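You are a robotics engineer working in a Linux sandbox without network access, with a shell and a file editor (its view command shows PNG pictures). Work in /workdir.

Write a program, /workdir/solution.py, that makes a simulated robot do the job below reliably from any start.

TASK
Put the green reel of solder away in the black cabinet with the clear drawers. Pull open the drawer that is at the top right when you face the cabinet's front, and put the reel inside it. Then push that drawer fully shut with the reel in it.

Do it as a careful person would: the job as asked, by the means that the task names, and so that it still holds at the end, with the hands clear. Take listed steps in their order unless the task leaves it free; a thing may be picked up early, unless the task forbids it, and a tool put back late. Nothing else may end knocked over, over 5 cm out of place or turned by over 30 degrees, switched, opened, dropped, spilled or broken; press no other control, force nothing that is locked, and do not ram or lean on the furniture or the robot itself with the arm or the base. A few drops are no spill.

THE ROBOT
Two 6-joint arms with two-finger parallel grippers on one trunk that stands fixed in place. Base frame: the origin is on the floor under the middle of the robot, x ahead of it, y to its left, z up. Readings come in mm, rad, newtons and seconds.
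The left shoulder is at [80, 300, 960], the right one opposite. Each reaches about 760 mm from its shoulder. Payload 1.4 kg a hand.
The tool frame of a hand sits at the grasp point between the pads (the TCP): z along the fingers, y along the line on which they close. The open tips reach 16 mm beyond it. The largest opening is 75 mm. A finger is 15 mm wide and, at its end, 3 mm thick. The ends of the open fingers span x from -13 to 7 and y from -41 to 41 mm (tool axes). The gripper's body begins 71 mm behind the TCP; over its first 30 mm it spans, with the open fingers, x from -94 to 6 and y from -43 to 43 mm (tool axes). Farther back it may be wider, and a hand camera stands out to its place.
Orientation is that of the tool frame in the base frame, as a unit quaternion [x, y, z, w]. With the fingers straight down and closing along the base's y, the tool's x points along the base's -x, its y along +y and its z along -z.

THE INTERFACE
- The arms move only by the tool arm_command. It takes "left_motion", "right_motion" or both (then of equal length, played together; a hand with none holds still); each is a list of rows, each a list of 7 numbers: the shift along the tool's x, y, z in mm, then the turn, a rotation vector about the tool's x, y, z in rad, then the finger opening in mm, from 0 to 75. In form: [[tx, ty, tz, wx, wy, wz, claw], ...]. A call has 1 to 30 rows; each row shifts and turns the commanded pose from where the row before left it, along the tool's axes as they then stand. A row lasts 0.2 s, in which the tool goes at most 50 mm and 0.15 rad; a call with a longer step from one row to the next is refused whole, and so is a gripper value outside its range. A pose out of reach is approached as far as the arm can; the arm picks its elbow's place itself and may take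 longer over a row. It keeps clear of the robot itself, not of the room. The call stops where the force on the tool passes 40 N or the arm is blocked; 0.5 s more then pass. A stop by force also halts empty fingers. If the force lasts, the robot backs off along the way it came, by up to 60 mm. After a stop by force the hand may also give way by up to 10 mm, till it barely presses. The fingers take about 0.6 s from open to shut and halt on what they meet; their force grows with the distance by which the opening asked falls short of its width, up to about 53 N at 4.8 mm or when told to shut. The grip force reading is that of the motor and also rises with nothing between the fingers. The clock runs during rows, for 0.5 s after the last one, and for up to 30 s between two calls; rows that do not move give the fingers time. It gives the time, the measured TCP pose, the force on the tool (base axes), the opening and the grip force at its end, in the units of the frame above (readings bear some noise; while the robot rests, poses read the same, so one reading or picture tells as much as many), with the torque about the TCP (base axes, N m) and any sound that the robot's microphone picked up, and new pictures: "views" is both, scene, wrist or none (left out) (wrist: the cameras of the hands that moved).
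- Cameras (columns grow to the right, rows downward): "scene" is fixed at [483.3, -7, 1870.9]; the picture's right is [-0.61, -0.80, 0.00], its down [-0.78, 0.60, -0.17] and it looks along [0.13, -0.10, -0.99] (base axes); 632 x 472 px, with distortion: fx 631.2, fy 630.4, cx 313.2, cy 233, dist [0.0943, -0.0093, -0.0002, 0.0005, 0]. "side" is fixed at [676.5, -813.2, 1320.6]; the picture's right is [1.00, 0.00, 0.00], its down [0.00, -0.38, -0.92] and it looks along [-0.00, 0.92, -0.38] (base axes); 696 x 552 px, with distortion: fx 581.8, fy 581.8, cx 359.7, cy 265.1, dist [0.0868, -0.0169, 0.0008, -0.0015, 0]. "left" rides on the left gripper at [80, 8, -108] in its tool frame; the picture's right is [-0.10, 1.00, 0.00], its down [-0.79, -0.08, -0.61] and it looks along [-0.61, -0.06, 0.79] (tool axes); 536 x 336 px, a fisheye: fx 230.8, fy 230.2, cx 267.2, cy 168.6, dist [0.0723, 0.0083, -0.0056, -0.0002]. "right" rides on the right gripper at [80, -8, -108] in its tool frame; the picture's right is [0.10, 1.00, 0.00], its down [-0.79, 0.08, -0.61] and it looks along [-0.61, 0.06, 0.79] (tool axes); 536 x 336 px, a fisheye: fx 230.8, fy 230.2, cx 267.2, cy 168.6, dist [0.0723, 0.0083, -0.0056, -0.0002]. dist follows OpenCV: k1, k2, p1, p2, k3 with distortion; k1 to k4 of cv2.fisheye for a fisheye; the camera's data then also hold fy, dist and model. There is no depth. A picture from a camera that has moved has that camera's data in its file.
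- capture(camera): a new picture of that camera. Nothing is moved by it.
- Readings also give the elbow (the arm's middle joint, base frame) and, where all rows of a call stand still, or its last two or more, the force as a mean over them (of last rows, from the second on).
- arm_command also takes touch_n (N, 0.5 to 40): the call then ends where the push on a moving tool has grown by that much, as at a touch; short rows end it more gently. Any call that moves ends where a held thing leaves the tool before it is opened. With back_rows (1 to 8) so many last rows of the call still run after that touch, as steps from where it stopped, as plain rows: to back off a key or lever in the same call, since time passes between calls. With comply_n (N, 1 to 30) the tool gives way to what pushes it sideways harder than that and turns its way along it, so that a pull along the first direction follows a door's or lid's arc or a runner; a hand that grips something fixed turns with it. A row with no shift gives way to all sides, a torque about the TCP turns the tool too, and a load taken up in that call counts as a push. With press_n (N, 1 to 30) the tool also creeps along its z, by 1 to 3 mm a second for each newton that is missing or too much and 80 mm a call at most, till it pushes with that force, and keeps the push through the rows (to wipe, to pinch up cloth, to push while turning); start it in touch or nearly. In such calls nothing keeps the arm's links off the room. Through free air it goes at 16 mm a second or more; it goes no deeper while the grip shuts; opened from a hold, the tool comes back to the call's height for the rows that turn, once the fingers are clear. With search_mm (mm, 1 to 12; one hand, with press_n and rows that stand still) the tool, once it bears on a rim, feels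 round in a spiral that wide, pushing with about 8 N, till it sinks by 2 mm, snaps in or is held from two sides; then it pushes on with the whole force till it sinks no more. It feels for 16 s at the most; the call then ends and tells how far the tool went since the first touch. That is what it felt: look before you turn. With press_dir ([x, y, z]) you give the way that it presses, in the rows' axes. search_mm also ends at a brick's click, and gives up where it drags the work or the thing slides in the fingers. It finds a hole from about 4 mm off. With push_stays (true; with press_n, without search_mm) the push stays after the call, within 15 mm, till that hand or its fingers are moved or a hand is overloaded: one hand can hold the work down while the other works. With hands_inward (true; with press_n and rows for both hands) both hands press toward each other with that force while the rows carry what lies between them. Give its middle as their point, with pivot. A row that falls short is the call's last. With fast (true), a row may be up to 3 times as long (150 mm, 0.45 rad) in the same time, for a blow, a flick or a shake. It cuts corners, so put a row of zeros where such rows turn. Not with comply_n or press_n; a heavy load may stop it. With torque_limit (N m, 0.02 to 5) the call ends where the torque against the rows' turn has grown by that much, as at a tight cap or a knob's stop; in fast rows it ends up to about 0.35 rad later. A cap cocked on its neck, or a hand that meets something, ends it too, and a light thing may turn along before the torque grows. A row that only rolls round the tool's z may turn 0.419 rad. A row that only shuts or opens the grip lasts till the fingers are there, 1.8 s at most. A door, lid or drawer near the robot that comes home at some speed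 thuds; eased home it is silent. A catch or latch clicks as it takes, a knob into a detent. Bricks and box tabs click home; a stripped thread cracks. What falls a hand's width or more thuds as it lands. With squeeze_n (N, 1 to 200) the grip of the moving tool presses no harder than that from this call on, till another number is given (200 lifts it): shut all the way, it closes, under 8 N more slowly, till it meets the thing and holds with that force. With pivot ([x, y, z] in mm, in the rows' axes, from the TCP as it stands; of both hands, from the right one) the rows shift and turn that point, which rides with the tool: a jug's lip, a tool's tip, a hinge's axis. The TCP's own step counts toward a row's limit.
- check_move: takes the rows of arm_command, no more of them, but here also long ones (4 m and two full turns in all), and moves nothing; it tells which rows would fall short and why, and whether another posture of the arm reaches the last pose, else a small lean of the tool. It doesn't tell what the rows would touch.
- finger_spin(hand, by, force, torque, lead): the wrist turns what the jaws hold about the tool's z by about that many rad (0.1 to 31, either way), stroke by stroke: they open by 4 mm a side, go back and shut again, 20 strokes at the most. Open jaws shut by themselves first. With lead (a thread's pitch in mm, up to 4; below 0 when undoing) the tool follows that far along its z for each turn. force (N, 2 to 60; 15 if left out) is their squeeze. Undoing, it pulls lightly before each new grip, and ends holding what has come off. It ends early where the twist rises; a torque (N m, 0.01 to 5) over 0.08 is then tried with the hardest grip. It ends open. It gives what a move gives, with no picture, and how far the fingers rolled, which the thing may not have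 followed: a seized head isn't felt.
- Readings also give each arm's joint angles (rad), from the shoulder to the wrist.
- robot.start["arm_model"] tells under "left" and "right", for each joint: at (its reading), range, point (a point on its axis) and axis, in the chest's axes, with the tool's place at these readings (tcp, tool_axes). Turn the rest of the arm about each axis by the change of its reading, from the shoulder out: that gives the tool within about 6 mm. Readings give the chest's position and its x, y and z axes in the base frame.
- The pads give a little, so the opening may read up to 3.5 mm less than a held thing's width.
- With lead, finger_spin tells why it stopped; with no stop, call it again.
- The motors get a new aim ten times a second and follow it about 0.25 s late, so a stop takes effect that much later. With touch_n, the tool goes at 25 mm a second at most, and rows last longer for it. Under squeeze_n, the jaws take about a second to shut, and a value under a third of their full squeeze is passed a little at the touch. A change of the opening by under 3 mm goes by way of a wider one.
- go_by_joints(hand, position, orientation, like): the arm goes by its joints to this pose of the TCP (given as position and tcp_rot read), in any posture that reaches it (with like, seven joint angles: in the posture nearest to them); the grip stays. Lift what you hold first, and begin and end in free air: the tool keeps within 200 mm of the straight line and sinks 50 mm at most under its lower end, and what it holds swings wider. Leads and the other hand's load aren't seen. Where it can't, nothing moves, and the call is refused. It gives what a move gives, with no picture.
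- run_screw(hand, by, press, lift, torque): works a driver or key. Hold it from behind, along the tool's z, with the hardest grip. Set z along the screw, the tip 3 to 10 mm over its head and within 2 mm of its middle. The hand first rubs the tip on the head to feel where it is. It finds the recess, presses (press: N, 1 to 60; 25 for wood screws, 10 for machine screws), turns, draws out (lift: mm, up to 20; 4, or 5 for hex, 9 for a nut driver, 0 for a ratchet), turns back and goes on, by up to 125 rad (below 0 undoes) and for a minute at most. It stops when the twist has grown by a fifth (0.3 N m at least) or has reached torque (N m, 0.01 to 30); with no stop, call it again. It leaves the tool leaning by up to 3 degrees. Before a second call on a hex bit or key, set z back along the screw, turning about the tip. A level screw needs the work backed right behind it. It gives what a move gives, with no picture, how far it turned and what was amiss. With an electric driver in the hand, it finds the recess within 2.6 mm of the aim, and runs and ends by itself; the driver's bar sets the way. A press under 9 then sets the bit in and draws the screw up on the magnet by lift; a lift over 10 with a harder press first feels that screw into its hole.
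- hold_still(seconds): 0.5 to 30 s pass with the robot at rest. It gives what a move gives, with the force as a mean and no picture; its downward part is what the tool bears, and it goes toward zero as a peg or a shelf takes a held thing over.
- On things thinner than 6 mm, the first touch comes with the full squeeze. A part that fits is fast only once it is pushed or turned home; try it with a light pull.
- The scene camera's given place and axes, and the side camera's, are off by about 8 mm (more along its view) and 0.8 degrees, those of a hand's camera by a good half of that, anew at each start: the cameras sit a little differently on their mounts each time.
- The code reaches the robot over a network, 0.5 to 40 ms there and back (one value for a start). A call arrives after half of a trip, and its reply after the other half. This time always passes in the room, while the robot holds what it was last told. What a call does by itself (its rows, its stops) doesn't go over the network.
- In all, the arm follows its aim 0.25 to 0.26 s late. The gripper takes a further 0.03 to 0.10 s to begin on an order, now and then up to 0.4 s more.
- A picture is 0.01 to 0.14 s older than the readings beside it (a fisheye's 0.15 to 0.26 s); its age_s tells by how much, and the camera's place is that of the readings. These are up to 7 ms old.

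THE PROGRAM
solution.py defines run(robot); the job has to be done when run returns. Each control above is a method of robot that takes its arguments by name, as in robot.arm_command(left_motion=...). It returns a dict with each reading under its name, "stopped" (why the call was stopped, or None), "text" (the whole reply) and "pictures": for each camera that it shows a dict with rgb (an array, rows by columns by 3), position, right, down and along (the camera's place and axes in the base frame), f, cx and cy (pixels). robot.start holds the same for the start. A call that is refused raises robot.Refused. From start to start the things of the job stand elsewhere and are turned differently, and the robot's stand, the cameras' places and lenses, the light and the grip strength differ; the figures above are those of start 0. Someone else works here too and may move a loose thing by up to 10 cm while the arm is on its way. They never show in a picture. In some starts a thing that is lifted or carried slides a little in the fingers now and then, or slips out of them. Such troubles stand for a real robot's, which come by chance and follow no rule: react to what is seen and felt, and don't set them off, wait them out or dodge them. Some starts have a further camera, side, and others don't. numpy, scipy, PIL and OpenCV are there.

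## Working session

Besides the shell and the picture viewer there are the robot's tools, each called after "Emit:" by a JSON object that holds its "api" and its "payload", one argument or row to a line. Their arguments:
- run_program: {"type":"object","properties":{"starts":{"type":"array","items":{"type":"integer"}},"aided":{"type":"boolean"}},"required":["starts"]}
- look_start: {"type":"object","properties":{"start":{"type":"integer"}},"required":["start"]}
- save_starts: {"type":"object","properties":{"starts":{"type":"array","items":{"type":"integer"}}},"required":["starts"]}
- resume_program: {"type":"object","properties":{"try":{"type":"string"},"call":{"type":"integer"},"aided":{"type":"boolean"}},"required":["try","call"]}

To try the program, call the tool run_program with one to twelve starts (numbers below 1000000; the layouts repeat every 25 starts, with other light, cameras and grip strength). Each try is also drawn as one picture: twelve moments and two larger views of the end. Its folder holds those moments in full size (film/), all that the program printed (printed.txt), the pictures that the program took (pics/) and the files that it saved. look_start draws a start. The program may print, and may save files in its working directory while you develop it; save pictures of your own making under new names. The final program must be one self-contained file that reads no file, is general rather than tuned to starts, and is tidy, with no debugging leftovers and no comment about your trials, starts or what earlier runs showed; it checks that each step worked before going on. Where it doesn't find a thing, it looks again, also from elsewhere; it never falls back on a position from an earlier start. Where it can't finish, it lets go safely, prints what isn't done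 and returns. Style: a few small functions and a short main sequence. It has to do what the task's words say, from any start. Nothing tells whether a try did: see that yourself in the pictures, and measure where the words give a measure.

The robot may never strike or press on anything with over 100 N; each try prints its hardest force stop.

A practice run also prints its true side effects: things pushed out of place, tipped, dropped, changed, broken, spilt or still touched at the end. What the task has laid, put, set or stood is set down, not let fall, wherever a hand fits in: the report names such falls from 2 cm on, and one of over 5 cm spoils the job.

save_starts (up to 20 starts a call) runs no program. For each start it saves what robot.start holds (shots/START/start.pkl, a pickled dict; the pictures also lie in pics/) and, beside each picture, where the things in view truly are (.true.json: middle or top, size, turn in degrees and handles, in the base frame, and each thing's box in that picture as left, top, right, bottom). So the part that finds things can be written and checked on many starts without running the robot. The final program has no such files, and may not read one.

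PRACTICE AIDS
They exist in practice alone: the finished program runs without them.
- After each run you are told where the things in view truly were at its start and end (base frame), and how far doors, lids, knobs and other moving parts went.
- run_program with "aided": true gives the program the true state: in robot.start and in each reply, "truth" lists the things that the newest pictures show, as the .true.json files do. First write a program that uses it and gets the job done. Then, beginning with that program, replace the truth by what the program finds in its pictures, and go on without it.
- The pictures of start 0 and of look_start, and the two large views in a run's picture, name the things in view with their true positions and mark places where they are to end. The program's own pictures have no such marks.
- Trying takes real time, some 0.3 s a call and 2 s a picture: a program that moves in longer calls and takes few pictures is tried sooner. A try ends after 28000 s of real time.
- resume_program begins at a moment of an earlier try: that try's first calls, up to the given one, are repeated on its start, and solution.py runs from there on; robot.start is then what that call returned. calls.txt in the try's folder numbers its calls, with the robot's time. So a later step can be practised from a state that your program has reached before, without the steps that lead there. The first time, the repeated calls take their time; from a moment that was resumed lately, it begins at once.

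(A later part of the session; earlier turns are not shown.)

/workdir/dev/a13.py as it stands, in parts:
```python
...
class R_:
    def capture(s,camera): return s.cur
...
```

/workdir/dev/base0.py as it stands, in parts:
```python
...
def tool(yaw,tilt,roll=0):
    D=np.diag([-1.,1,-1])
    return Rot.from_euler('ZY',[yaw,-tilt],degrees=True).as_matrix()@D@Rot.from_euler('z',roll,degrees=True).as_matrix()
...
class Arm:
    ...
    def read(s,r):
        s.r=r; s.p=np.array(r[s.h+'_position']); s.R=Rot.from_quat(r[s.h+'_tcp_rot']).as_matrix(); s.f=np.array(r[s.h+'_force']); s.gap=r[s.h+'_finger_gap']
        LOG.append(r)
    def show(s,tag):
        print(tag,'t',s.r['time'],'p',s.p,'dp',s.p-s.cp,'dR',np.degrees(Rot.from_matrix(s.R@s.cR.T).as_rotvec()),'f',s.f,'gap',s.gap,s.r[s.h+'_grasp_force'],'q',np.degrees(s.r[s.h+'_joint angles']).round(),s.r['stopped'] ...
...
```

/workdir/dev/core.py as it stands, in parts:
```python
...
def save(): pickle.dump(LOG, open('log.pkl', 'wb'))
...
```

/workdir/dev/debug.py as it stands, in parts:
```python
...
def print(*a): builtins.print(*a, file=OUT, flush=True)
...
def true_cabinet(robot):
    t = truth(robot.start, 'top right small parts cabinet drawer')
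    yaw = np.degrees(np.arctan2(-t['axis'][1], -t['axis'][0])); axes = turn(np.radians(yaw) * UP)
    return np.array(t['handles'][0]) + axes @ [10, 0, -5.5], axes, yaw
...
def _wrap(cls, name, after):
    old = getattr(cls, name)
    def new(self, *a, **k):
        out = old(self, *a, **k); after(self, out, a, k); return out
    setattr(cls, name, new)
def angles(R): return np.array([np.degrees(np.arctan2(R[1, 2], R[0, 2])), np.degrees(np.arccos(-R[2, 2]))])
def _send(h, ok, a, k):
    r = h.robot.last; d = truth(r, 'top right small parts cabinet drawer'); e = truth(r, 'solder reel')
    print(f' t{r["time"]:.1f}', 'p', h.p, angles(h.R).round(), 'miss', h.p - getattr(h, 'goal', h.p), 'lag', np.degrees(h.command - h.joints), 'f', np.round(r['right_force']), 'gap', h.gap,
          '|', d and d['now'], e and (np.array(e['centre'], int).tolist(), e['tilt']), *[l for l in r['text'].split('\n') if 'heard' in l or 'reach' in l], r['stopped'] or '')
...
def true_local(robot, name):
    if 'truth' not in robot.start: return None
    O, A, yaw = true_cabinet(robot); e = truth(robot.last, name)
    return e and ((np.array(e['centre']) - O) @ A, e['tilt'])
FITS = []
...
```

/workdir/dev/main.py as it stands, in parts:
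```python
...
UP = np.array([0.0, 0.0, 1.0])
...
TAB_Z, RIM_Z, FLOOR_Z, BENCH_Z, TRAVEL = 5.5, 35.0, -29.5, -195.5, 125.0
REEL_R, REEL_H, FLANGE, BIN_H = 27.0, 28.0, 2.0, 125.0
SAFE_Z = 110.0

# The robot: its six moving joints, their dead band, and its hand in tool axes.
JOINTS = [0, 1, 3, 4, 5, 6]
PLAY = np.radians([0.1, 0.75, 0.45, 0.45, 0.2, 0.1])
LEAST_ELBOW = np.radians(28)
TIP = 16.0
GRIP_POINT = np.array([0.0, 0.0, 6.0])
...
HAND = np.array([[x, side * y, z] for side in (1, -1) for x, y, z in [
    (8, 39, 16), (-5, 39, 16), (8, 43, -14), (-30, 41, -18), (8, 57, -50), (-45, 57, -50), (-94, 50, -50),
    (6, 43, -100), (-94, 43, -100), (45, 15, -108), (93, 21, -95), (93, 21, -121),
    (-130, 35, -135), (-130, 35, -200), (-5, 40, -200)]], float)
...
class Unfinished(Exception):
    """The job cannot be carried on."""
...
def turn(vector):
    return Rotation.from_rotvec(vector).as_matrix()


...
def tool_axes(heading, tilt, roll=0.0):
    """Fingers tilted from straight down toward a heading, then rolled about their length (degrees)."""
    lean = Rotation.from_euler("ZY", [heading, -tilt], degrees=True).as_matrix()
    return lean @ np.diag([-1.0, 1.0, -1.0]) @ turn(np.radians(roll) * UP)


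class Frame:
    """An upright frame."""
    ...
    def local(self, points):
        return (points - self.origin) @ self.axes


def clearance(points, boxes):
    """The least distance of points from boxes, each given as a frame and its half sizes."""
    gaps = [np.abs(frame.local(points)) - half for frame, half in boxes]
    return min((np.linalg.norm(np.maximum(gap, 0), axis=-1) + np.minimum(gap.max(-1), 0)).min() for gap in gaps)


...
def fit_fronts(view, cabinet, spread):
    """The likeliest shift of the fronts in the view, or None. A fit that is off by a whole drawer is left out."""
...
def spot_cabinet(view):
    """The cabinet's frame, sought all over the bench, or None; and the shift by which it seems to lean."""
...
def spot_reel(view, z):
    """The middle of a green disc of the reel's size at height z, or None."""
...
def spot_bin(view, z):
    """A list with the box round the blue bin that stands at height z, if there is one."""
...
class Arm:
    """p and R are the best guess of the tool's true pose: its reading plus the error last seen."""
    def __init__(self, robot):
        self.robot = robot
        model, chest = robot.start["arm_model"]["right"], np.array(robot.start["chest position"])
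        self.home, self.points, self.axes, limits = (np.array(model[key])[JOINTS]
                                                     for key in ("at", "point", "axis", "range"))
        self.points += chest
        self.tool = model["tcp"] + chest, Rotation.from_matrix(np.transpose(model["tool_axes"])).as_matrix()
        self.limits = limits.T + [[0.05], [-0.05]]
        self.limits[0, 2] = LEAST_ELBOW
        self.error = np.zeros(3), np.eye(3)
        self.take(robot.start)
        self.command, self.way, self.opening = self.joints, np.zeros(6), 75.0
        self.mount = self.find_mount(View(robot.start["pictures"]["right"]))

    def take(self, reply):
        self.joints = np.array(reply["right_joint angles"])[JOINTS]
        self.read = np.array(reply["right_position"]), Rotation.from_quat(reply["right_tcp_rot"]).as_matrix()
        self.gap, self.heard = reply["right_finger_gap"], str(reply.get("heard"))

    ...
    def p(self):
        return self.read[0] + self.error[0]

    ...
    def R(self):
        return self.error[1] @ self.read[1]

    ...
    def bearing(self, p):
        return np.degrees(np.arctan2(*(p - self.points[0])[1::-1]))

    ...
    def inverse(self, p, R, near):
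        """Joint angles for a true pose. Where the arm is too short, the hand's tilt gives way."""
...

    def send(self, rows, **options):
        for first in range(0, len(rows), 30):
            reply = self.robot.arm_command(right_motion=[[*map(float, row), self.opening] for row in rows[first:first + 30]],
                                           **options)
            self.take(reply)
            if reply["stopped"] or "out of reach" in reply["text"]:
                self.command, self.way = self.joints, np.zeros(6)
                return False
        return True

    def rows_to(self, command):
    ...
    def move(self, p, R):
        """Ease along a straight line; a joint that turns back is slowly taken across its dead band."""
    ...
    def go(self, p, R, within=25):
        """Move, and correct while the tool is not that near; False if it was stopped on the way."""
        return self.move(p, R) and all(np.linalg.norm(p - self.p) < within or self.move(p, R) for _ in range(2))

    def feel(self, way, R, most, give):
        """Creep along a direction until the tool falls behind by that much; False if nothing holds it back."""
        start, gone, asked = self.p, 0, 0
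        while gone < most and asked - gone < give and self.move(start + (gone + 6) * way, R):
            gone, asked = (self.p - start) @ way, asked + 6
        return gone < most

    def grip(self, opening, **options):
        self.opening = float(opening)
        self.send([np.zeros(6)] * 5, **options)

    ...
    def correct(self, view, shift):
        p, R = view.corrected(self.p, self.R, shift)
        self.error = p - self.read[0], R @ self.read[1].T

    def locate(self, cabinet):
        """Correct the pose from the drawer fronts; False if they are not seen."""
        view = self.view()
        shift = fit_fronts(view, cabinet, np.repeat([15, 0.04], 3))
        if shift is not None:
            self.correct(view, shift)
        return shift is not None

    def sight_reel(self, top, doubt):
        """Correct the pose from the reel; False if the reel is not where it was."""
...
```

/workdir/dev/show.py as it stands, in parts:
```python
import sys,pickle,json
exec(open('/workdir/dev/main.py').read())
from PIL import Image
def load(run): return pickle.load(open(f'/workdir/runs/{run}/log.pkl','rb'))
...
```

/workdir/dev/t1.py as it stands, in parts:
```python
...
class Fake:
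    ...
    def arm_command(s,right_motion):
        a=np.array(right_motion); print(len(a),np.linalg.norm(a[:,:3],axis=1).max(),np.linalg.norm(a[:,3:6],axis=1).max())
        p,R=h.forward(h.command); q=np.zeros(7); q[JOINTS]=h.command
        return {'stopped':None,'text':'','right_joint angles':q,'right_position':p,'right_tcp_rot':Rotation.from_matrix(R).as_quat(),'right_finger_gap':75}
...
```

```bash
cd /workdir; cat runs/020_start*/out.txt
```

```text
42 0 [2.4 2.4 2.4 2.3 2.3] [41.4 41.4 41.4 41.4 41.4] 64.0
42 40 [ 0.3  0.2  0.1  0.  -0.1] [41.9 41.9 41.9 41.9 41.9] 73.0
38 0 [-1.1 -1.2 -1.3 -1.4 -1.4] [38.1 38.1 38.1 38.1 38.1] 63.0
38 40 [8.  8.  8.  7.9 7.9] [37.8 37.8 37.8 37.8 37.8] 73.0
35 0 [-7.1 -7.2 -7.2 -7.3 -7.3] [35.6 35.6 35.6 35.6 35.7] 62.0
35 40 [4.  4.  3.9 3.8 3.8] [34.9 34.9 34.9 34.9 34.9] 72.0
32 0 [-3.7 -3.7 -3.7 -3.7 -3.7] [31.5 31.5 31.5 31.5 31.5] 61.0
32 40 [1.1 0.9 0.8 0.8 0.7] [30.9 30.9 30.9 30.9 30.9] 71.0
29 0 [4.3 4.4 4.5 4.5 4.5] [29.2 29.2 29.2 29.1 29.1] 61.0
29 40 [7.7 7.5 7.4 7.4 7.3] [30.4 30.4 30.4 30.4 30.4] 71.0
26 0 [3.8 3.9 3.9 3.9 3.9] [28.2 28.2 28.2 28.2 28.2] 61.0
26 40 [-0.1 -0.2 -0.3 -0.3 -0.4] [27.4 27.5 27.5 27.5 27.5] 70.0
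42 0 [1.5 1.5 1.4 1.4 1.3] [40.8 40.8 40.8 40.8 40.8] 64.0
42 40 [7.8 7.6 7.6 7.6 7.6] [40.7 40.7 40.7 40.7 40.6] 74.0
38 0 [0.9 1.1 1.1 1.1 1.1] [36.3 36.3 36.3 36.3 36.3] 63.0
38 40 [6.7 6.5 6.4 6.3 6.3] [35.9 36.  36.  36.  36. ] 73.0
35 0 [-2.2 -2.3 -2.4 -2.4 -2.5] [34.4 34.4 34.4 34.4 34.4] 62.0
35 40 [5.7 7.1 7.1 7.1 7.2] [34.2 34.  34.  34.  34. ] 72.0
32 0 [-0.8 -6.1 -6.1 -6.2 -6.2] [31.1 31.7 31.7 31.7 31.7] 61.0
32 40 [-0.5 -0.4 -0.4 -0.3 -0.3] [33.5 33.5 33.5 33.5 33.5] 71.0
29 0 [-3.2 -3.2 -3.2 -3.2 -3.1] [28.8 28.8 28.8 28.8 28.8] 61.0
29 40 [8.5 8.  8.  8.1 8.1] [29.3 29.2 29.2 29.1 29.1] 71.0
26 0 [ 0.  -0.1 -0.1 -0.2 -0.2] [29.9 29.9 29.9 30.  30. ] 61.0
26 40 [4.  4.9 4.8 4.7 4.6] [26.4 26.4 26.4 26.4 26.4] 71.0
```

```bash
cd /workdir; cat > solution.py <<'EOF'
import numpy as np, time
def run(robot):
    out=open('out.txt','w')
    for k in range(36):
        r=robot.capture(camera='right'); pic=r['pictures']['right']
        e=next((t for t in r.get('truth',[]) if t['name']=='solder reel'),None)
        print(k,np.round(pic['position'],1),np.round(pic['along'],3),pic['age_s'],e and e['centre'],e and e['tilt'],file=out,flush=True)
        time.sleep(0.07)
    r=robot.hold_still(seconds=0.5); print(r['text'],file=out,flush=True)
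EOF
```

```text
(no output)
```

Emit:
{"api": "resume_program", "payload": {
  "try": "015_start10",
  "call": 43,
  "aided": true
}}

```text
start 10: the program ran to its end; ended at 131 s after 37 calls; force stops 0; side effects: solder reel is still touched; picture: runs/021_start10/film.png
truly, at the start (base frame, mm): top right small parts cabinet drawer middle [769.0, -165.0, 925.0], slid to 0.0 (shut 0.0, open 125.0); solder reel middle [571.0, -120.0, 754.0], turned 72.0 degrees; top right small parts cabinet drawer inside top [770.0, -166.0, 906.0], turned -135.0 degrees; used adapter board middle [403.0, 304.0, 744.0], turned -135.0 degrees; insulating tape middle [590.0, 244.0, 749.0], turned -135.0 degrees; parts bin middle [559.0, 78.0, 802.0], turned -135.0 degrees; pencil middle [580.0, 481.0, 744.0], turned -135.0 degrees; box of wood screws middle [668.0, -251.0, 766.0], turned -51.0 degrees; steel parts dish middle [721.0, 269.0, 761.0], turned -135.0 degrees; used adapter board middle [608.0, 49.0, 748.0], turned -149.0 degrees; used adapter board middle [607.0, 1.0, 748.0], turned -127.0 degrees; middle right small parts cabinet drawer middle [769.0, -165.0, 848.0], slid to 0.0 (shut 0.0, open 125.0); bottom right small parts cabinet drawer middle [769.0, -165.0, 770.0], slid to 0.0 (shut 0.0, open 125.0); tester's TEST key middle [800.0, 412.0, 764.0], slid to -0.0 (shut 0.0, open 2.0); pliers middle [803.0, 156.0, 748.0], turned -126.0 degrees
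truly, at the end (base frame, mm): top right small parts cabinet drawer middle [681.0, -77.0, 925.0], slid to 124.5 (shut 0.0, open 125.0); solder reel middle [676.0, -63.0, 973.0], turned 72.0 degrees; top right small parts cabinet drawer inside top [682.0, -78.0, 906.0], turned -135.0 degrees; used adapter board middle [403.0, 304.0, 744.0], turned -135.0 degrees; top third small parts cabinet drawer middle [841.0, -93.0, 925.0], slid to 0.0 (shut 0.0, open 125.0); middle right small parts cabinet drawer middle [769.0, -165.0, 848.0], slid to 0.0 (shut 0.0, open 125.0); rubber foot middle [807.0, -85.0, 833.0], turned -135.0 degrees; middle third small parts cabinet drawer middle [841.0, -93.0, 848.0], slid to 0.0 (shut 0.0, open 125.0); insulating tape middle [590.0, 244.0, 749.0], turned -135.0 degrees; top second small parts cabinet drawer middle [913.0, -20.0, 925.0], slid to 0.0 (shut 0.0, open 125.0); bottom right small parts cabinet drawer middle [769.0, -165.0, 770.0], slid to 0.0 (shut 0.0, open 125.0); used adapter board middle [607.0, 1.0, 748.0], turned -127.0 degrees; used adapter board middle [735.0, 14.0, 744.0], turned -104.0 degrees; parts bin middle [559.0, 78.0, 802.0], turned -135.0 degrees; used adapter board middle [608.0, 49.0, 748.0], turned -149.0 degrees; bottom third small parts cabinet drawer middle [841.0, -93.0, 770.0], slid to 0.0 (shut 0.0, open 125.0)
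truly, parts that move: top right small parts cabinet drawer slides from 0 (shut) to 125 (open) mm: 0 at the start, 0 to 124.5 on the way, 124.5 at the end; middle right small parts cabinet drawer slides from 0 (shut) to 125 (open) mm: 0 at the start, 0 to 0 on the way, 0 at the end; bottom right small parts cabinet drawer slides from 0 (shut) to 125 (open) mm: 0 at the start, 0 to 0 on the way, 0 at the end; tester's TEST key slides from 0 (shut) to 2 (open) mm: -0 at the start, -0 to -0 on the way, -0 at the end; top third small parts cabinet drawer slides from 0 (shut) to 125 (open) mm: 0 at the start, 0 to 0 on the way, 0 at the end; middle third small parts cabinet drawer slides from 0 (shut) to 125 (open) mm: 0 at the start, 0 to 0 on the way, 0 at the end; top second small parts cabinet drawer slides from 0 (shut) to 125 (open) mm: 0 at the start, 0 to 0 on the way, 0 at the end; bottom third small parts cabinet drawer slides from 0 (shut) to 125 (open) mm: 0 at the start, 0 to 0 on the way, 0 at the end
```

```bash
cd /workdir; cat runs/021_start10/out.txt; tail -38 runs/021_start10/calls.txt | tr '\n' ' '
```

```text
0 [ 584.5 -142.5 1026.6] [0.716 0.662 0.221] 0.195 [673.0, -65.0, 953.0] 9
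1 [ 584.6 -142.4 1027.1] [0.716 0.662 0.222] 0.173 [674.0, -64.0, 958.0] 10
2 [ 583.4 -142.4 1022.6] [0.719 0.662 0.209] 0.196 [674.0, -64.0, 958.0] 10
3 [ 581.6 -142.8 1016.1] [0.724 0.663 0.19 ] 0.174 [674.0, -64.0, 959.0] 10
4 [ 581.4 -142.9 1015.1] [0.724 0.664 0.186] 0.174 [674.0, -64.0, 961.0] 10
5 [ 581.9 -142.8 1016.6] [0.724 0.663 0.191] 0.198 [675.0, -64.0, 967.0] 11
6 [ 582.3 -142.7 1017.7] [0.723 0.663 0.194] 0.175 [676.0, -63.0, 972.0] 12
7 [ 581.8 -143.  1015.8] [0.724 0.663 0.189] 0.199 [677.0, -63.0, 973.0] 12
8 [ 580.9 -143.1 1012.5] [0.726 0.664 0.18 ] 0.199 [677.0, -63.0, 973.0] 12
9 [ 580.  -143.6 1009.2] [0.728 0.665 0.17 ] 0.177 [677.0, -63.0, 973.0] 12
10 [ 579.2 -143.7 1006.4] [0.729 0.665 0.162] 0.2 [677.0, -63.0, 973.0] 12
11 [ 578.2 -144.1 1003.5] [0.731 0.665 0.153] 0.201 [677.0, -63.0, 973.0] 12
12 [ 578.2 -144.1 1003.5] [0.73  0.665 0.153] 0.201 [677.0, -63.0, 973.0] 12
13 [ 578.2 -144.1 1003.6] [0.73  0.665 0.153] 0.202 [677.0, -63.0, 973.0] 12
14 [ 578.4 -144.6 1003.7] [0.731 0.665 0.154] 0.202 [677.0, -63.0, 973.0] 12
15 [ 578.4 -144.3 1003.7] [0.731 0.665 0.154] 0.203 [677.0, -63.0, 973.0] 12
16 [ 578.3 -144.2 1003.7] [0.73  0.665 0.154] 0.18 [677.0, -63.0, 973.0] 12
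17 [ 578.3 -144.2 1003.6] [0.731 0.665 0.154] 0.17 [677.0, -63.0, 973.0] 12
18 [ 578.3 -144.2 1003.6] [0.731 0.665 0.154] 0.194 [677.0, -63.0, 973.0] 12
19 [ 578.3 -144.2 1003.7] [0.731 0.665 0.154] 0.171 [677.0, -63.0, 973.0] 12
20 [ 578.3 -144.2 1003.7] [0.731 0.665 0.154] 0.195 [677.0, -63.0, 973.0] 12
21 [ 578.3 -144.2 1003.7] [0.731 0.665 0.154] 0.196 [677.0, -63.0, 973.0] 12
22 [ 578.3 -144.1 1003.7] [0.731 0.665 0.154] 0.196 [677.0, -63.0, 973.0] 12
23 [ 578.3 -144.1 1003.7] [0.73  0.665 0.154] 0.197 [677.0, -63.0, 973.0] 12
24 [ 578.3 -144.1 1003.7] [0.73  0.665 0.154] 0.187 [677.0, -63.0, 973.0] 12
25 [ 578.3 -144.1 1003.7] [0.73  0.665 0.154] 0.188 [677.0, -63.0, 973.0] 12
26 [ 578.3 -144.1 1003.7] [0.73  0.665 0.154] 0.188 [677.0, -63.0, 973.0] 12
27 [ 578.3 -144.1 1003.7] [0.73  0.665 0.154] 0.189 [677.0, -63.0, 973.0] 12
28 [ 578.3 -144.1 1003.7] [0.73  0.665 0.154] 0.189 [677.0, -63.0, 973.0] 12
29 [ 578.3 -144.1 1003.7] [0.73  0.665 0.154] 0.19 [677.0, -63.0, 973.0] 12
30 [ 578.3 -144.1 1003.7] [0.73  0.665 0.154] 0.19 [677.0, -63.0, 973.0] 12
31 [ 578.3 -144.1 1003.7] [0.73  0.665 0.154] 0.181 [677.0, -63.0, 973.0] 12
32 [ 578.3 -144.1 1003.7] [0.73  0.665 0.154] 0.171 [677.0, -63.0, 973.0] 12
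33 [ 578.3 -144.1 1003.7] [0.73  0.665 0.154] 0.181 [677.0, -63.0, 973.0] 12
34 [ 578.3 -144.1 1003.7] [0.73  0.665 0.154] 0.172 [677.0, -63.0, 973.0] 12
35 [ 578.3 -144.1 1003.7] [0.73  0.665 0.154] 0.172 [677.0, -63.0, 973.0] 12
time: 131.1
left_position: [397.8, 297.6, 884.4]
left_tcp_rot: [0.005, 1.0, -0.003, 0.002]
left_force: [0.4, 0.3, 0.6]
left_mean force: [-0.27, -0.09, 0.17]
left_torque: [0.02, 0.02, -0.03]
left_finger_gap: 75.0
left_grasp_force: 0.1
left_joint angles: [0.005, 0.468, 0.0, 1.628, 1.044, 1.566, -0.005]
left_elbow: [196.9, 299.2, 1197.5]
right_position: [677.0, -54.6, 1022.5]
right_tcp_rot: [-0.288, 0.811, 0.166, 0.481]
right_force: [-25.9, -8.4, -13.8]
right_mean force: [-26.38, -8.44, -13.7]
right_torque: [-0.05, 0.01, -0.03]
right_finger_gap: 52.4
right_grasp_force: 25.5
right_joint angles: [0.312, 0.993, 0.0, 0.517, 0.593, 1.257, -0.19]
right_elbow: [288.6, -225.7, 1106.0]
chest position: [0.1, 0.2, 960.0]
chest axes: [[1.0, 0.0, 0.0], [0.0, 1.0, 0.0], [0.0, 0.0, 1.0]]
43 126.5 s arm_command 44 126.5 s capture 45 126.6 s capture 46 126.7 s capture 47 126.8 s capture 48 126.9 s capture 49 127.0 s capture 50 127.1 s capture 51 127.2 s capture 52 127.3 s capture 53 127.4 s capture 54 127.5 s capture 55 127.6 s capture 56 127.7 s capture 57 127.8 s capture 58 127.9 s capture 59 128.0 s capture 60 128.1 s capture 61 128.2 s capture 62 128.3 s capture 63 128.4 s capture 64 128.5 s capture 65 128.6 s capture 66 128.7 s capture 67 128.8 s capture 68 128.9 s capture 69 129.0 s capture 70 129.1 s capture 71 129.2 s capture 72 129.3 s capture 73 129.4 s capture 74 129.5 s capture 75 129.6 s capture 76 129.7 s capture 77 129.8 s capture 78 129.9 s capture 79 130.0 s capture 80 131.1 s hold_still 
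```

```bash
cd /workdir; ls runs/021_start10/pics | head -8; python3 - <<'EOF'
from PIL import Image
import glob
f=sorted(glob.glob('runs/021_start10/pics/*right.png'))
print(len(f),f[:3])
ims=[Image.open(f[i]).rotate(180) for i in (1,4,7,20)]
W=Image.new('RGB',(536*2,336*2))
for k,i in enumerate(ims): W.paste(i,(k%2*536,k//2*336))
W.save('pics/z.png')
EOF
```

```text
062_right.json
062_right.png
063_right.json
063_right.png
064_right.json
064_right.png
065_right.json
065_right.png
36 ['runs/021_start10/pics/062_right.png', 'runs/021_start10/pics/063_right.png', 'runs/021_start10/pics/064_right.png']
```

View /workdir/pics/z.png

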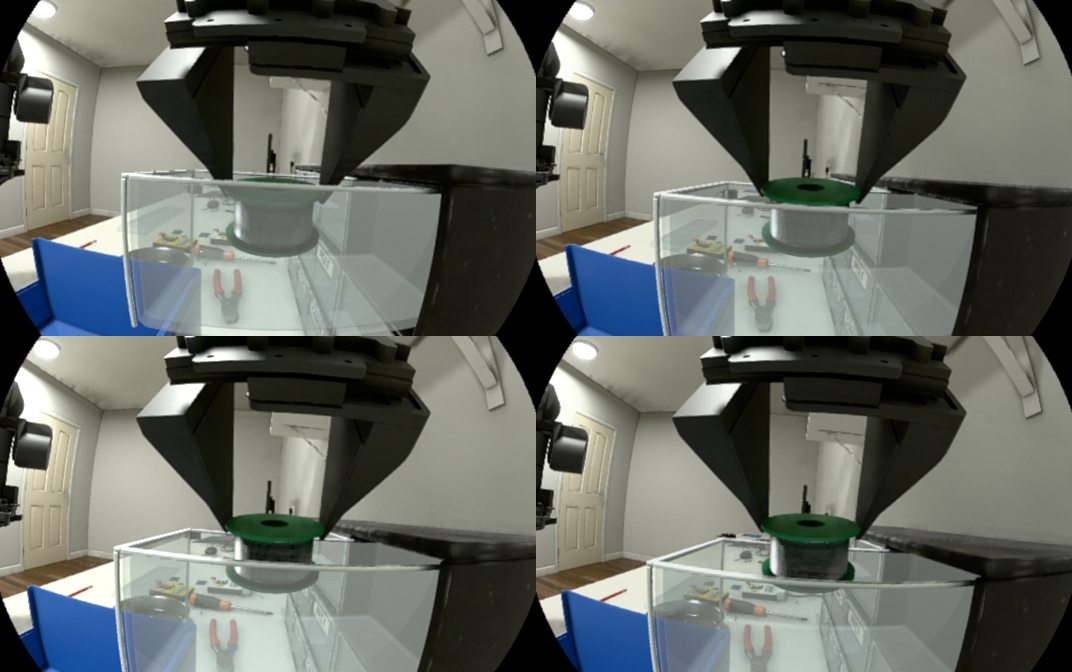

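View /workdir/runs/021_start10/film.png

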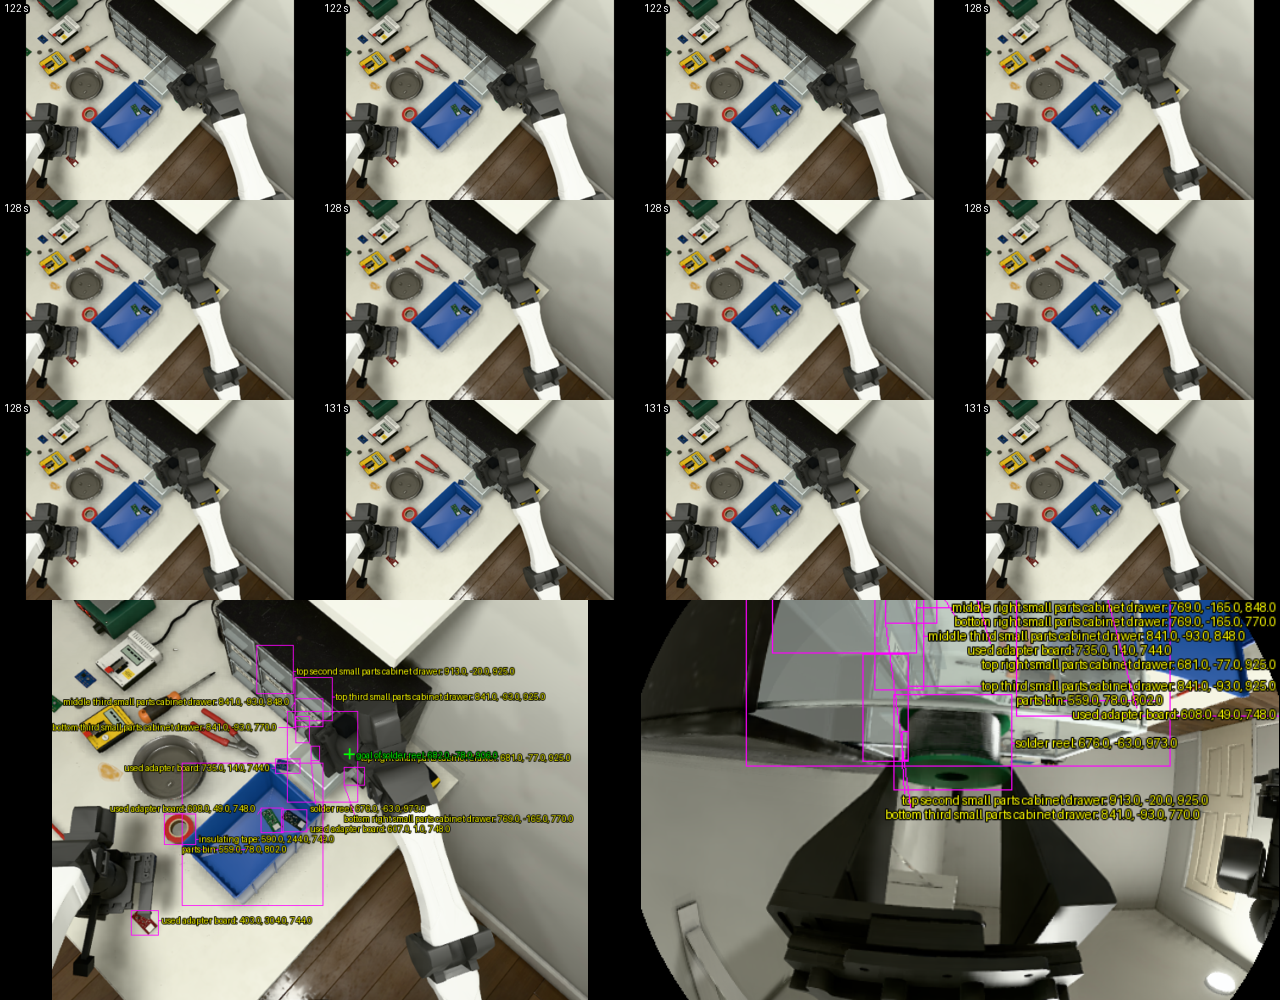

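```bash
cd /workdir; python3 - <<'EOF'
import pickle,numpy as np,glob,re
np.set_printoptions(precision=1, suppress=True, linewidth=220)
for d in sorted(glob.glob('runs/015_*'))+sorted(glob.glob('runs/014_*')):
    L=[r for r in pickle.load(open(d+'/log.pkl','rb')) if r.get('call')=='arm_command']
    s=[];z0=None
    for r in L:
        e=next((t for t in r.get('truth',[]) if t['name']=='solder reel'),None)
        if e and 45<r['right_finger_gap']<56 and r['right_grasp_force']>15:
            q=np.degrees(r['right_joint angles']); dz=e['centre'][2]-r['right_position'][2]
            if z0 is None: z0=dz
            s.append(f"e{q[3]:.0f}:z{r['right_position'][2]:.0f}:d{dz-z0:+.0f}:f{r['right_force'][0]:.0f}")
    print(d[5:],' '.join(s))
EOF
```

```text
015_start10 e97:z786:d+0:f-4 e87:z911:d-2:f0 e54:z1061:d-2:f-7 e28:z1048:d-51:f-12 e49:z997:d+18:f15 e50:z1020:d-6:f3 e28:z1025:d-56:f8 e35:z1041:d-12:f13 e55:z990:d-10:f9 e57:z980:d-11:f9 e58:z980:d-11:f6 e59:z975:d-9:f2 e59:z970:d-8:f-4 e59:z970:d-8:f5 e61:z970:d-8:f5 e61:z970:d-7:f-0
015_start2 e61:z777:d+0:f-1 e45:z906:d-1:f-6 e26:z1054:d-4:f5 e28:z1044:d-6:f10 e30:z984:d-5:f-6 e26:z986:d-4:f-9 e23:z975:d-6:f3 e25:z972:d-5:f7 e27:z970:d-4:f-1 e25:z969:d-4:f-4 e24:z969:d-4:f7
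015_start5 e42:z777:d+0:f-4 e28:z912:d-3:f5 e30:z1052:d-2:f-7 e28:z1040:d-6:f-7 e29:z990:d-5:f-4 e27:z975:d-6:f8 e28:z974:d-6:f7 e27:z973:d-5:f5 e27:z973:d-6:f8 e26:z972:d-5:f-0 e28:z972:d-4:f4 e26:z973:d-6:f-11
015_start7 e70:z765:d+0:f-6 e92:z891:d-1:f9 e63:z1039:d-0:f-6 e29:z1041:d+0:f-4 e27:z979:d-0:f-1 e28:z969:d+2:f-13 e26:z967:d-0:f-3 e26:z956:d-1:f0 e28:z954:d-0:f-3 e28:z944:d-0:f1 e25:z944:d-1:f3 e28:z943:d-0:f0 e26:z942:d+0:f2 e27:z942:d-0:f1 e28:z941:d+0:f1
015_start8 e41:z765:d+0:f-9 e48:z767:d-2:f1 e29:z899:d+1:f8 e25:z1045:d-3:f8 e29:z1048:d-11:f-5 e28:z980:d-11:f3 e27:z977:d-12:f-8 e29:z968:d-12:f0 e27:z968:d-12:f7 e29:z968:d-11:f7 e25:z967:d-11:f4 e27:z966:d-10:f-5
015_start9 e39:z770:d+0:f5 e32:z892:d-0:f2 e23:z1056:d+1:f8 e26:z1027:d+2:f1 e27:z981:d+3:f-8 e26:z964:d+1:f4 e26:z963:d+2:f-4 e28:z961:d+2:f1 e24:z960:d+2:f5 e25:z960:d+2:f0 e25:z959:d+3:f-2 e26:z959:d+3:f5
014_start0 e52:z783:d+0:f-1 e69:z905:d-1:f7 e27:z1054:d-8:f-3 e25:z1046:d-6:f1 e28:z1014:d-7:f-12 e26:z1028:d-7:f2 e27:z1019:d-5:f-8 e28:z988:d-8:f-11 e26:z978:d-5:f8 e28:z976:d-4:f-7 e27:z976:d-4:f-4 e25:z975:d-5:f10
014_start11 e23:z767:d+0:f4 e27:z895:d+0:f-9 e26:z1036:d+2:f-2 e29:z1024:d+2:f1 e26:z1047:d+1:f-3 e28:z1008:d+1:f-5 e28:z1039:d+1:f6 e28:z988:d-0:f12 e26:z1027:d+1:f-4 e27:z990:d+1:f2 e28:z1020:d+1:f-3 e25:z1032:d+0:f4
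014_start2 e61:z772:d+0:f-2 e45:z909:d+0:f-2 e25:z1044:d-2:f5 e26:z1038:d-1:f5 e28:z1004:d-2:f4 e27:z1026:d-2:f9 e31:z989:d-2:f-5 e23:z1048:d-2:f10 e25:z1012:d-3:f7 e20:z1078:d-2:f-4 e27:z1021:d-2:f-5 e22:z1057:d-2:f-3
014_start29 e102:z764:d+0:f1 e92:z890:d-1:f-0 e63:z1029:d-1:f-0 e29:z1031:d+1:f-0 e30:z1008:d+1:f2 e28:z976:d+1:f-9 e27:z965:d+0:f1 e28:z961:d+0:f-9 e29:z952:d+0:f-1 e27:z952:d-0:f-3 e29:z944:d-0:f2 e27:z942:d+1:f-6 e27:z941:d+0:f3 e27:z940:d+1:f-3
014_start4 e103:z765:d+0:f3 e93:z893:d-1:f0 e66:z1031:d-1:f-6 e29:z1034:d+1:f3 e27:z1007:d+0:f-3 e28:z979:d+0:f-14 e28:z969:d+0:f-0 e27:z969:d+0:f-4 e27:z953:d-0:f-2 e26:z955:d+0:f-2 e27:z944:d+0:f0 e27:z944:d+0:f-2 e28:z940:d+0:f4 e27:z940:d+0:f-2
014_start6 e96:z761:d+0:f-2 e98:z764:d-3:f1 e89:z888:d-3:f-0 e59:z1029:d-8:f-6 e28:z1029:d-7:f0 e29:z1001:d-7:f-0 e30:z977:d-8:f-4 e30:z957:d-8:f-4 e23:z956:d-9:f1 e25:z951:d-8:f4 e27:z950:d-8:f-6 e28:z944:d-8:f-3 e23:z944:d-7:f4 e26:z944:d-8:f-2
```

```bash
cd /workdir; cat > dev/a14.py <<'EOF'
import sys,glob
__name__='x'
exec(open('/workdir/dev/show.py').read())
np.set_printoptions(precision=1, suppress=True, linewidth=220)
E=pickle.load(open('/workdir/dev/errs.pkl','rb'))
class R_: pass
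for d,rows in E.items():
    L=pickle.load(open(d+'/log.pkl','rb')); rob=R_(); rob.start=L[0]; arm=Arm(rob)
    if d.endswith('014_start0'): print(arm.points, arm.axes, arm.tool, np.degrees(arm.home), np.degrees(arm.limits))
    q0,e0,t0,R0=rows[0]
    wl=(arm.points[4]-arm.tool[0])@arm.tool[1]
    r=next(r for r in L if r.get('call')=='arm_command' and r['right_grasp_force']>15 and r['right_finger_gap']>45 and r['right_position'][2]>1000 and r['right_joint angles'][3]<0.55)
    arm.take(r); p,R=arm.read
    def rr(p,R):
        w=p+R@[0,0,wl[2]]
        return np.linalg.norm(w-arm.points[1])
    print(d[-12:],round(rr(p,R)),round(rr(p+e0,turn(t0)@R)-rr(p,R)),wl)
EOF
python3 dev/a14.py
```

```text
[[  60.  -300.1  919. ]
 [  80.  -300.   959.9]
 [ 198.1 -299.6 1196. ]
 [ 440.6 -298.7 1126.5]
 [ 480.9 -298.6 1052.9]
 [ 441.8 -299.  1017.2]] [[ 0.  0.  1.]
 [-0.  1.  0.]
 [-0.  1.  0.]
 [-0.  1.  0.]
 [-1. -0. -0.]
 [ 0. -0. -1.]] (array([ 399.2, -300.2,  885.7]), array([[-1., -0.,  0.],
       [-0.,  1., -0.],
       [-0., -0., -1.]])) [ 0.2 26.6 93.2 59.6 90.4 -0.4] [[-145.1  -85.1   28.   -85.1    4.9 -115.1]
 [ 170.1  115.1  172.1   85.1  175.1  115.1]]
s/014_start0 497 15 [ -83.5   -0.3 -166.3]
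/014_start11 528 7 [ -83.5   -0.2 -166.2]
s/014_start2 509 17 [ -83.5   -0.1 -166.3]
/014_start29 525 -2 [ -83.5   -0.3 -166.3]
s/014_start4 531 1 [ -83.5   -0.2 -166.4]
s/014_start6 526 -7 [ -83.4   -0.2 -166.3]
/015_start10 531 12 [ -83.6   -0.1 -166.3]
s/015_start2 510 17 [ -83.5   -0.1 -166.3]
s/015_start5 538 12 [ -83.5   -0.2 -166.3]
s/015_start7 530 -2 [ -83.5   -0.1 -166.3]
s/015_start8 526 16 [ -83.5   -0.2 -166.3]
s/015_start9 538 -6 [ -83.5   -0.3 -166.4]
```

```bash
cd /workdir; cp dev/job.py dev/job_015.py; python3 - <<'EOF'
s=open('dev/main.py').read()
def rep(a,b):
    global s
    assert s.count(a)==1,a
    s=s.replace(a,b)
rep("LEAST_ELBOW = np.radians(28)\n","LEAST_ELBOW, STEADY_ELBOW = np.radians([28, 39])\n")
rep('''        self.gap, self.heard = reply["right_finger_gap"], str(reply.get("heard"))''','''        self.gap = reply["right_finger_gap"]''')
rep('''    def send(self, rows, **options):
        for first in range(0, len(rows), 30):
            reply = self.robot.arm_command(right_motion=[[*map(float, row), self.opening] for row in rows[first:first + 30]],
                                           **options)
            self.take(reply)
            if reply["stopped"] or "out of reach" in reply["text"]:
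                self.command, self.way = self.joints, np.zeros(6)
                return False
        return True
''','''    def elbow(self, p, R):
        return self.inverse(p, R, self.joints)[2]

    def steadied(self, p, R):
        """R, tilted up as far as it takes to keep the elbow well bent: stretched out, the arm sways."""
        while self.elbow(p, R) < STEADY_ELBOW and R[2, 2] < -0.2:
            R = R @ turn([0, -0.02, 0])
        return R

    def send(self, rows, **options):
        """Play rows of shifts and turns; False if the arm did not get through them."""
        rows = [[*map(float, row), float(self.opening)] for row in rows]
        for first in range(0, len(rows), 30):
            try:
                reply = self.robot.arm_command(right_motion=rows[first:first + 30], **options)
            except self.robot.Refused:
                break
            self.take(reply)
            if reply["stopped"] or "out of reach" in reply["text"]:
                break
        else:
            return True
        self.command, self.way = self.joints, np.zeros(6)
        return False
''')
rep('''    def feel(self''','''    def travel(self, p, R):
        return self.go(p, self.steadied(p, R))

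    def feel(self''')
rep("self.opening = float(opening)","self.opening = opening")
rep("np.zeros(6), 75.0","np.zeros(6), 75")
rep("SAFE_Z = 110.0\n","SAFE_Z = 110.0\nPARKING = np.array([430.0, -400.0, 1045.0])\n")
open('dev/main.py','w').write(s)
EOF
cat > dev/job.py <<'EOF'


# The drawer

def park(arm):
    """Take the hand out of the fixed camera's way, and give that camera's view."""
    arm.opening = 70
    arm.travel(PARKING, tool_axes(0, 50))
    return arm.scene()


def find_cabinet(arm, scene):
    """Spot the cabinet with the hand's camera; the fixed camera then gives its place and turn more exactly."""
    for y, heading in ((0, 0), (-150, -20), (100, 25), (-50, -30)):
        arm.travel(np.array([470, y, 1040]), tool_axes(heading, 50))
        view = arm.view()
        cabinet, lean = spot_cabinet(view)
        if cabinet:
            break
    else:
        raise Unfinished("the cabinet was not found")
    arm.correct(view, lean)
    scene.pivot = cabinet.origin
    shift = fit_fronts(scene, cabinet, np.array([20, 20, 20, 0.015, 0.015, 0.05]))
    if shift is None:
        return cabinet
    arm.correct(scene, shift * [-1, -1, -1, 0, 0, -1])
    return Frame(cabinet.origin + shift[:3], cabinet.yaw + np.degrees(shift[5]))


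class Drawer:
    """The top right drawer. The hand faces it to pull and push, and reaches in from the front or the side."""

    def __init__(self, arm, cabinet):
        self.arm, self.cabinet, self.inward = arm, cabinet, cabinet.axes[:, 0]
        askew = arm.bearing(cabinet.origin) - cabinet.yaw
        lean = np.clip(askew / 2, -30, 30)
        self.facing = tool_axes(cabinet.yaw + lean, 90, -90 if lean < 15 else 90)
        x, y, heading = (-70, 0, 3) if askew < 40 else (-62, 5, 85)
        self.middle, self.reaching = cabinet.at(x, y, 0), tool_axes(cabinet.yaw + heading, 50)
        self.reaching_error = self.facing_error = self.line_up((x - 75, y, 80), self.reaching)
        self.shut_at = cabinet.at(-TIP, 0, TAB_Z)

    def line_up(self, spot, R):
        """Correct the pose at a spot before the cabinet, or else a little way off; gives the readings' error."""
        for aside in ([0, 0, 0], [-25, 0, 20], [-50, 25, 40], [-60, -25, 20]):
            if self.arm.travel(self.cabinet.at(*np.add(spot, aside)), R) and self.arm.locate(self.cabinet):
                return self.arm.error
        raise Unfinished("the hand could not be lined up with the drawer")

    def face(self, x, z, within=25):
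        self.arm.error = self.facing_error
        return self.arm.go(self.cabinet.at(x, 0, z), self.facing, within)

    def pull(self):
        """Touch the front, pinch the tab and draw it out; True if the tab was held up to the drawer's stop."""
        arm = self.arm
        arm.opening, opened = 44, False
        self.face(-70, TAB_Z)
        if self.face(-TIP - 14, TAB_Z, within=5) and arm.feel(self.inward, self.facing, 40, give=4):
            self.shut_at = arm.p
            arm.grip(0, squeeze_n=200)
            if 1.5 < arm.gap < 8 and arm.move(self.shut_at - (TRAVEL - 10) * self.inward, self.facing):
                arm.feel(-self.inward, self.facing, 40, give=7)
            opened = 1.5 < arm.gap < 8 and abs((self.shut_at - arm.p) @ self.inward - TRAVEL) < 15
            arm.grip(44)
        self.face(-TRAVEL - 65, TAB_Z)
        self.face(-TRAVEL - 65, SAFE_Z)
        return opened

    def push(self):
        """Push the front, a fingertip on either side of the tab; True if it stops where it was when shut."""
        arm = self.arm
        arm.opening = 44
        self.face(-TRAVEL - 65, SAFE_Z)
        self.face(-TRAVEL - 65, TAB_Z)
        self.face(-TRAVEL - 45, TAB_Z, within=5)
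        arm.move(self.shut_at - 12 * self.inward, self.facing)
        shut = arm.feel(self.inward, self.facing, 40, give=7) and (self.shut_at - arm.p) @ self.inward < 4
        self.face(-TRAVEL - 65, TAB_Z)
        self.face(-TRAVEL - 65, SAFE_Z)
        return shut

    def open(self):
        for _ in range(3):
            self.arm.opening = 75
            self.face(-TRAVEL - 40, SAFE_Z)
            self.facing_error = self.line_up((-130, 0, 25), self.facing)
            if self.pull():
                return
            self.push()
        raise Unfinished("the drawer did not open")

    def shut(self):
        if not any(self.push() for _ in range(3)):
            raise Unfinished("the drawer did not shut")

    def lay_in(self):
        """Lower the held reel as far as the hand fits in, and let go only once it is inside."""
        arm = self.arm
        arm.error = self.reaching_error
        for aside in ([0, 0, 0], [0, -10, 0], [0, 10, 0], [12, 0, 0]):
            middle = self.middle + self.cabinet.axes @ aside
            R = arm.steadied(middle - self.reaching @ GRIP_POINT + 25 * UP, self.reaching)
            at = middle - R @ GRIP_POINT
            if arm.travel(at + SAFE_Z * UP, R) and arm.holding and arm.move(at + 50 * UP, R) and arm.holding:
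                arm.feel(-UP, R, 65, give=15)
            inside = arm.holding and self.cabinet.local(arm.p + arm.R @ GRIP_POINT)[2] < RIM_Z
            if inside or not arm.holding:
                arm.grip(59)
            arm.travel(np.r_[arm.p[:2], at[2] + SAFE_Z], R)
            if not arm.holding:
                break
        return inside

    def shows_reel(self, scene):
        top = spot_reel(scene, self.cabinet.origin[2] + FLOOR_Z + REEL_H)
        return top is not None and np.abs(self.cabinet.local(top) + [TRAVEL / 2, 0, 0]).max() < 45


# The reel

def reel_on_bench(view, cabinet):
    return spot_reel(view, cabinet.origin[2] + BENCH_Z + REEL_H)


def seek_reel(arm, cabinet, scene):
    """The middle of the reel's top, from the fixed camera or else from the hand's at several places; or None."""
    top = reel_on_bench(scene, cabinet)
    for x, y in ((-100, -120), (-100, 20), (-260, 20), (-260, -140)):
        if top is None:
            over = cabinet.at(x, y, SAFE_Z)
            heading = arm.bearing(over)
            arm.travel(Frame(over, heading).at(-150, 0, 0), tool_axes(heading, 25))
            top = reel_on_bench(arm.view(), cabinet)
    return top


def obstacles(scene, cabinet, drawer_open):
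    """Boxes round the cabinet, the bin and, if it is out, the drawer."""
    boxes = [(Frame(cabinet.at(80, 153, -76), cabinet.yaw), [100, 207, 120])]
    if drawer_open:
        boxes.append((Frame(cabinet.at(-72, 0, 0), cabinet.yaw), [78, 53, 40]))
    return boxes + spot_bin(scene, cabinet.origin[2] + BENCH_Z)


class Grasp:
    """A hold on the top flange of a reel on the bench, and the slanting way by which the hand gets there."""

    def __init__(self, arm, top, boxes, lean, tilt, back):
        heading = arm.bearing(top) + lean
        self.arm, self.top, self.boxes, self.R = arm, top, boxes, tool_axes(heading, tilt)
        self.at, self.way = top - UP - self.R @ GRIP_POINT, Frame(np.zeros(3), heading).at(-back, 0, 135)
        room, elbow = self.room(self.way), arm.elbow(self.at + 10 * UP, self.R)
        self.possible = room > 0 and elbow > LEAST_ELBOW + 0.02
        self.merit = min(room, 30) + 40 * min(elbow, STEADY_ELBOW) - 0.12 * abs(lean) - 0.3 * tilt - back / 40

    def room(self, way):
        path = self.at + np.r_[np.linspace(0 * way, way, 10), np.linspace(way, way + 140 * UP, 6)]
        return clearance(path[:, None] + HAND @ self.R.T, self.boxes)

    def approach(self):
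        return self.arm.travel(self.at + self.way + 140 * UP, self.R) and self.arm.travel(self.at + self.way, self.R)

    def leave(self):
        """Lift a held reel as straight as there is room for; back an empty hand out the way it came."""
        ways = [self.way * [part, part, 1] for part in (0, 0.25, 0.5, 1)]
        way = max(ways, key=lambda way: min(self.room(way), 20)) if self.arm.holding else self.way
        for spot in (self.at + way, self.at + way + 140 * UP):
            if not self.arm.travel(spot, self.R):
                self.arm.travel(spot, self.R)

    def pick(self):
        """Close in, looking at the reel at every stage, then grip and lift it; True if it is in the hand."""
        arm = self.arm
        if self.approach() and arm.sight_reel(self.top, 13) and all(
                arm.go(self.at + part * self.way, self.R, within) and arm.sight_reel(self.top, 5)
                for part, within in ((0.5, 12), (0.18, 9), (0, 7))):
            if np.linalg.norm(self.at - arm.p) > 7:
                arm.move(self.at, self.R)
            arm.grip(0, squeeze_n=25)
        if not arm.holding:
            arm.grip(70)
        self.leave()
        return arm.holding

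    def set_down(self):
        self.approach()
        self.arm.go(self.at + 0.15 * self.way, self.R)
        self.arm.feel(-UP, self.R, 50, give=10)
        self.arm.grip(70)
        self.leave()


def best_grasp(arm, top, boxes):
    """The grasp with the most room, or None."""
    grasps = [] if top is None else [Grasp(arm, top, boxes, lean, tilt, back) for lean in range(-40, 61, 5)
                                     for tilt, back in ((42, 70), (42, 140), (47, 110), (52, 140))]
    return max((grasp for grasp in grasps if grasp.possible), key=lambda grasp: grasp.merit, default=None)


def stow_reel(arm, drawer):
    """Put the reel into the open drawer; False if it cannot be seen or got at while the drawer is out."""
    cabinet, laid = drawer.cabinet, False
    for _ in range(6):
        arm.error = drawer.reaching_error
        scene = park(arm)
        if drawer.shows_reel(scene) or laid and reel_on_bench(scene, cabinet) is None:
            return True
        grasp = best_grasp(arm, seek_reel(arm, cabinet, scene), obstacles(scene, cabinet, drawer_open=True))
        if not grasp:
            break
        laid = grasp.pick() and drawer.lay_in()
        if arm.holding:
            grasp.set_down()
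    return False


def bring_back(arm, cabinet, scene, place):
    """With the drawer shut, take the reel from where it has got to and set it down at its first place."""
    boxes = obstacles(scene, cabinet, drawer_open=False)
    here, there = best_grasp(arm, seek_reel(arm, cabinet, scene), boxes), best_grasp(arm, place, boxes)
    if not (here and there):
        raise Unfinished("the reel is not in the drawer, and is out of sight or out of reach")
    if here.pick():
        there.set_down()


# The job

def put_reel_away(arm):
    scene = park(arm)
    cabinet = find_cabinet(arm, scene)
    place = seek_reel(arm, cabinet, scene)
    if place is None:
        raise Unfinished("the reel was not found")
    drawer = Drawer(arm, cabinet)
    for _ in range(3):
        drawer.open()
        stowed = stow_reel(arm, drawer)
        drawer.shut()
        scene = park(arm)
        if stowed and reel_on_bench(scene, cabinet) is None:
            return
        bring_back(arm, cabinet, scene, place)
    raise Unfinished("the reel could not be put into the drawer")


def run(robot):
    arm = Arm(robot)
    try:
        put_reel_away(arm)
        print("Done: the reel is in the top right drawer, and the drawer is shut.")
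    except Unfinished as reason:
        park(arm)
        print(f"Not done: {reason}.")
EOF
python3 - <<'EOF'
s=open('/workdir/dev/debug.py').read()
s=s.replace("""'p', h.p, angles(h.R).round(), 'miss'""","""'p', h.p, angles(h.R).round(), f'e{np.degrees(h.joints[2]):.0f}', 'miss'""")
s+='''
def _wrapf(name, after):
    old = globals()[name]
    def new(*a, **k):
        out = old(*a, **k); after(out, a); return out
    globals()[name] = new
CAB = []
def _cab(c, a):
    CAB.append(c); print('CABINET', c.origin, round(c.yaw, 1), 'truth' in a[0].robot.start and true_cabinet(a[0].robot)[::2], a[0].error[0], np.degrees(Rotation.from_matrix(a[0].error[1]).as_rotvec()), [round(float(f[1]), 2) for f in FITS[-12:]])
_wrapf('find_cabinet', _cab)
_wrapf('seek_reel', lambda top, a: print('FOUND', top is not None and a[1].local(top), 'true', true_local(a[0].robot, 'solder reel')))
_wrapf('best_grasp', lambda g, a: print('PLAN', g and (angles(g.R), g.way, round(g.room(g.way)), round(np.degrees(g.arm.elbow(g.at, g.R))))))
_wrapf('stow_reel', lambda ok, a: print('STOWED', ok, true_local(a[0].robot, 'solder reel')))
_wrap(Drawer, 'pull', lambda d, ok, a, k: print('PULLED', ok, 'touch', d.cabinet.local(d.shut_at)))
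_wrap(Drawer, 'push', lambda d, ok, a, k: print('PUSHED', ok))
_wrap(Drawer, 'lay_in', lambda d, ok, a, k: print('LAID', ok))
_wrap(Drawer, 'shows_reel', lambda d, ok, a, k: ok and print('SHOWS', ok))
_wrap(Grasp, 'pick', lambda d, ok, a, k: print('PICKED', ok))
_wrap(Arm, 'feel', lambda h, ok, a, k: print('FELT', ok, CAB[0].local(h.p + h.R @ GRIP_POINT), angles(h.R), f'e{np.degrees(h.joints[2]):.0f}', h.holding and true_local(h.robot, 'solder reel')))
'''
open('/workdir/dev/debug.py','w').write(s)
EOF
cat > dev/a15.py <<'EOF'
import sys,glob,time
__name__='x'
exec(open('/workdir/dev/show.py').read()); exec(open('/workdir/dev/job.py').read())
np.set_printoptions(precision=1, suppress=True, linewidth=220)
class R_: pass
rob=R_(); rob.start=pickle.load(open('/workdir/shots/0/start.pkl','rb')); arm=Arm(rob)
R=tool_axes(20,50); t=time.time(); R2=arm.steadied(np.array([700.,-70,1045]),R); print(time.time()-t,np.degrees(np.arccos(-R2[2,2])),np.degrees(arm.elbow(np.array([700.,-70,1045]),R2)))
t=time.time(); g=best_grasp(arm,np.array([690.,-200,768]),[(Frame(np.zeros(3),0),[1,1,1])]); print(time.time()-t,g.way)
EOF
python3 dev/a15.py; ls shots | wc -l; ls shots/0 shots/0/pics
```

```text
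0.2801699638366699 68.33464944418637 41.43129708352387
0.86556077003479 [-69.1 -11.  135. ]
100
shots/0:
pics
start.pkl

shots/0/pics:
000_left.json
000_left.png
000_left.true.json
000_right.json
000_right.png
000_right.true.json
000_scene.json
000_scene.png
000_scene.true.json
000_side.json
000_side.png
000_side.true.json
```

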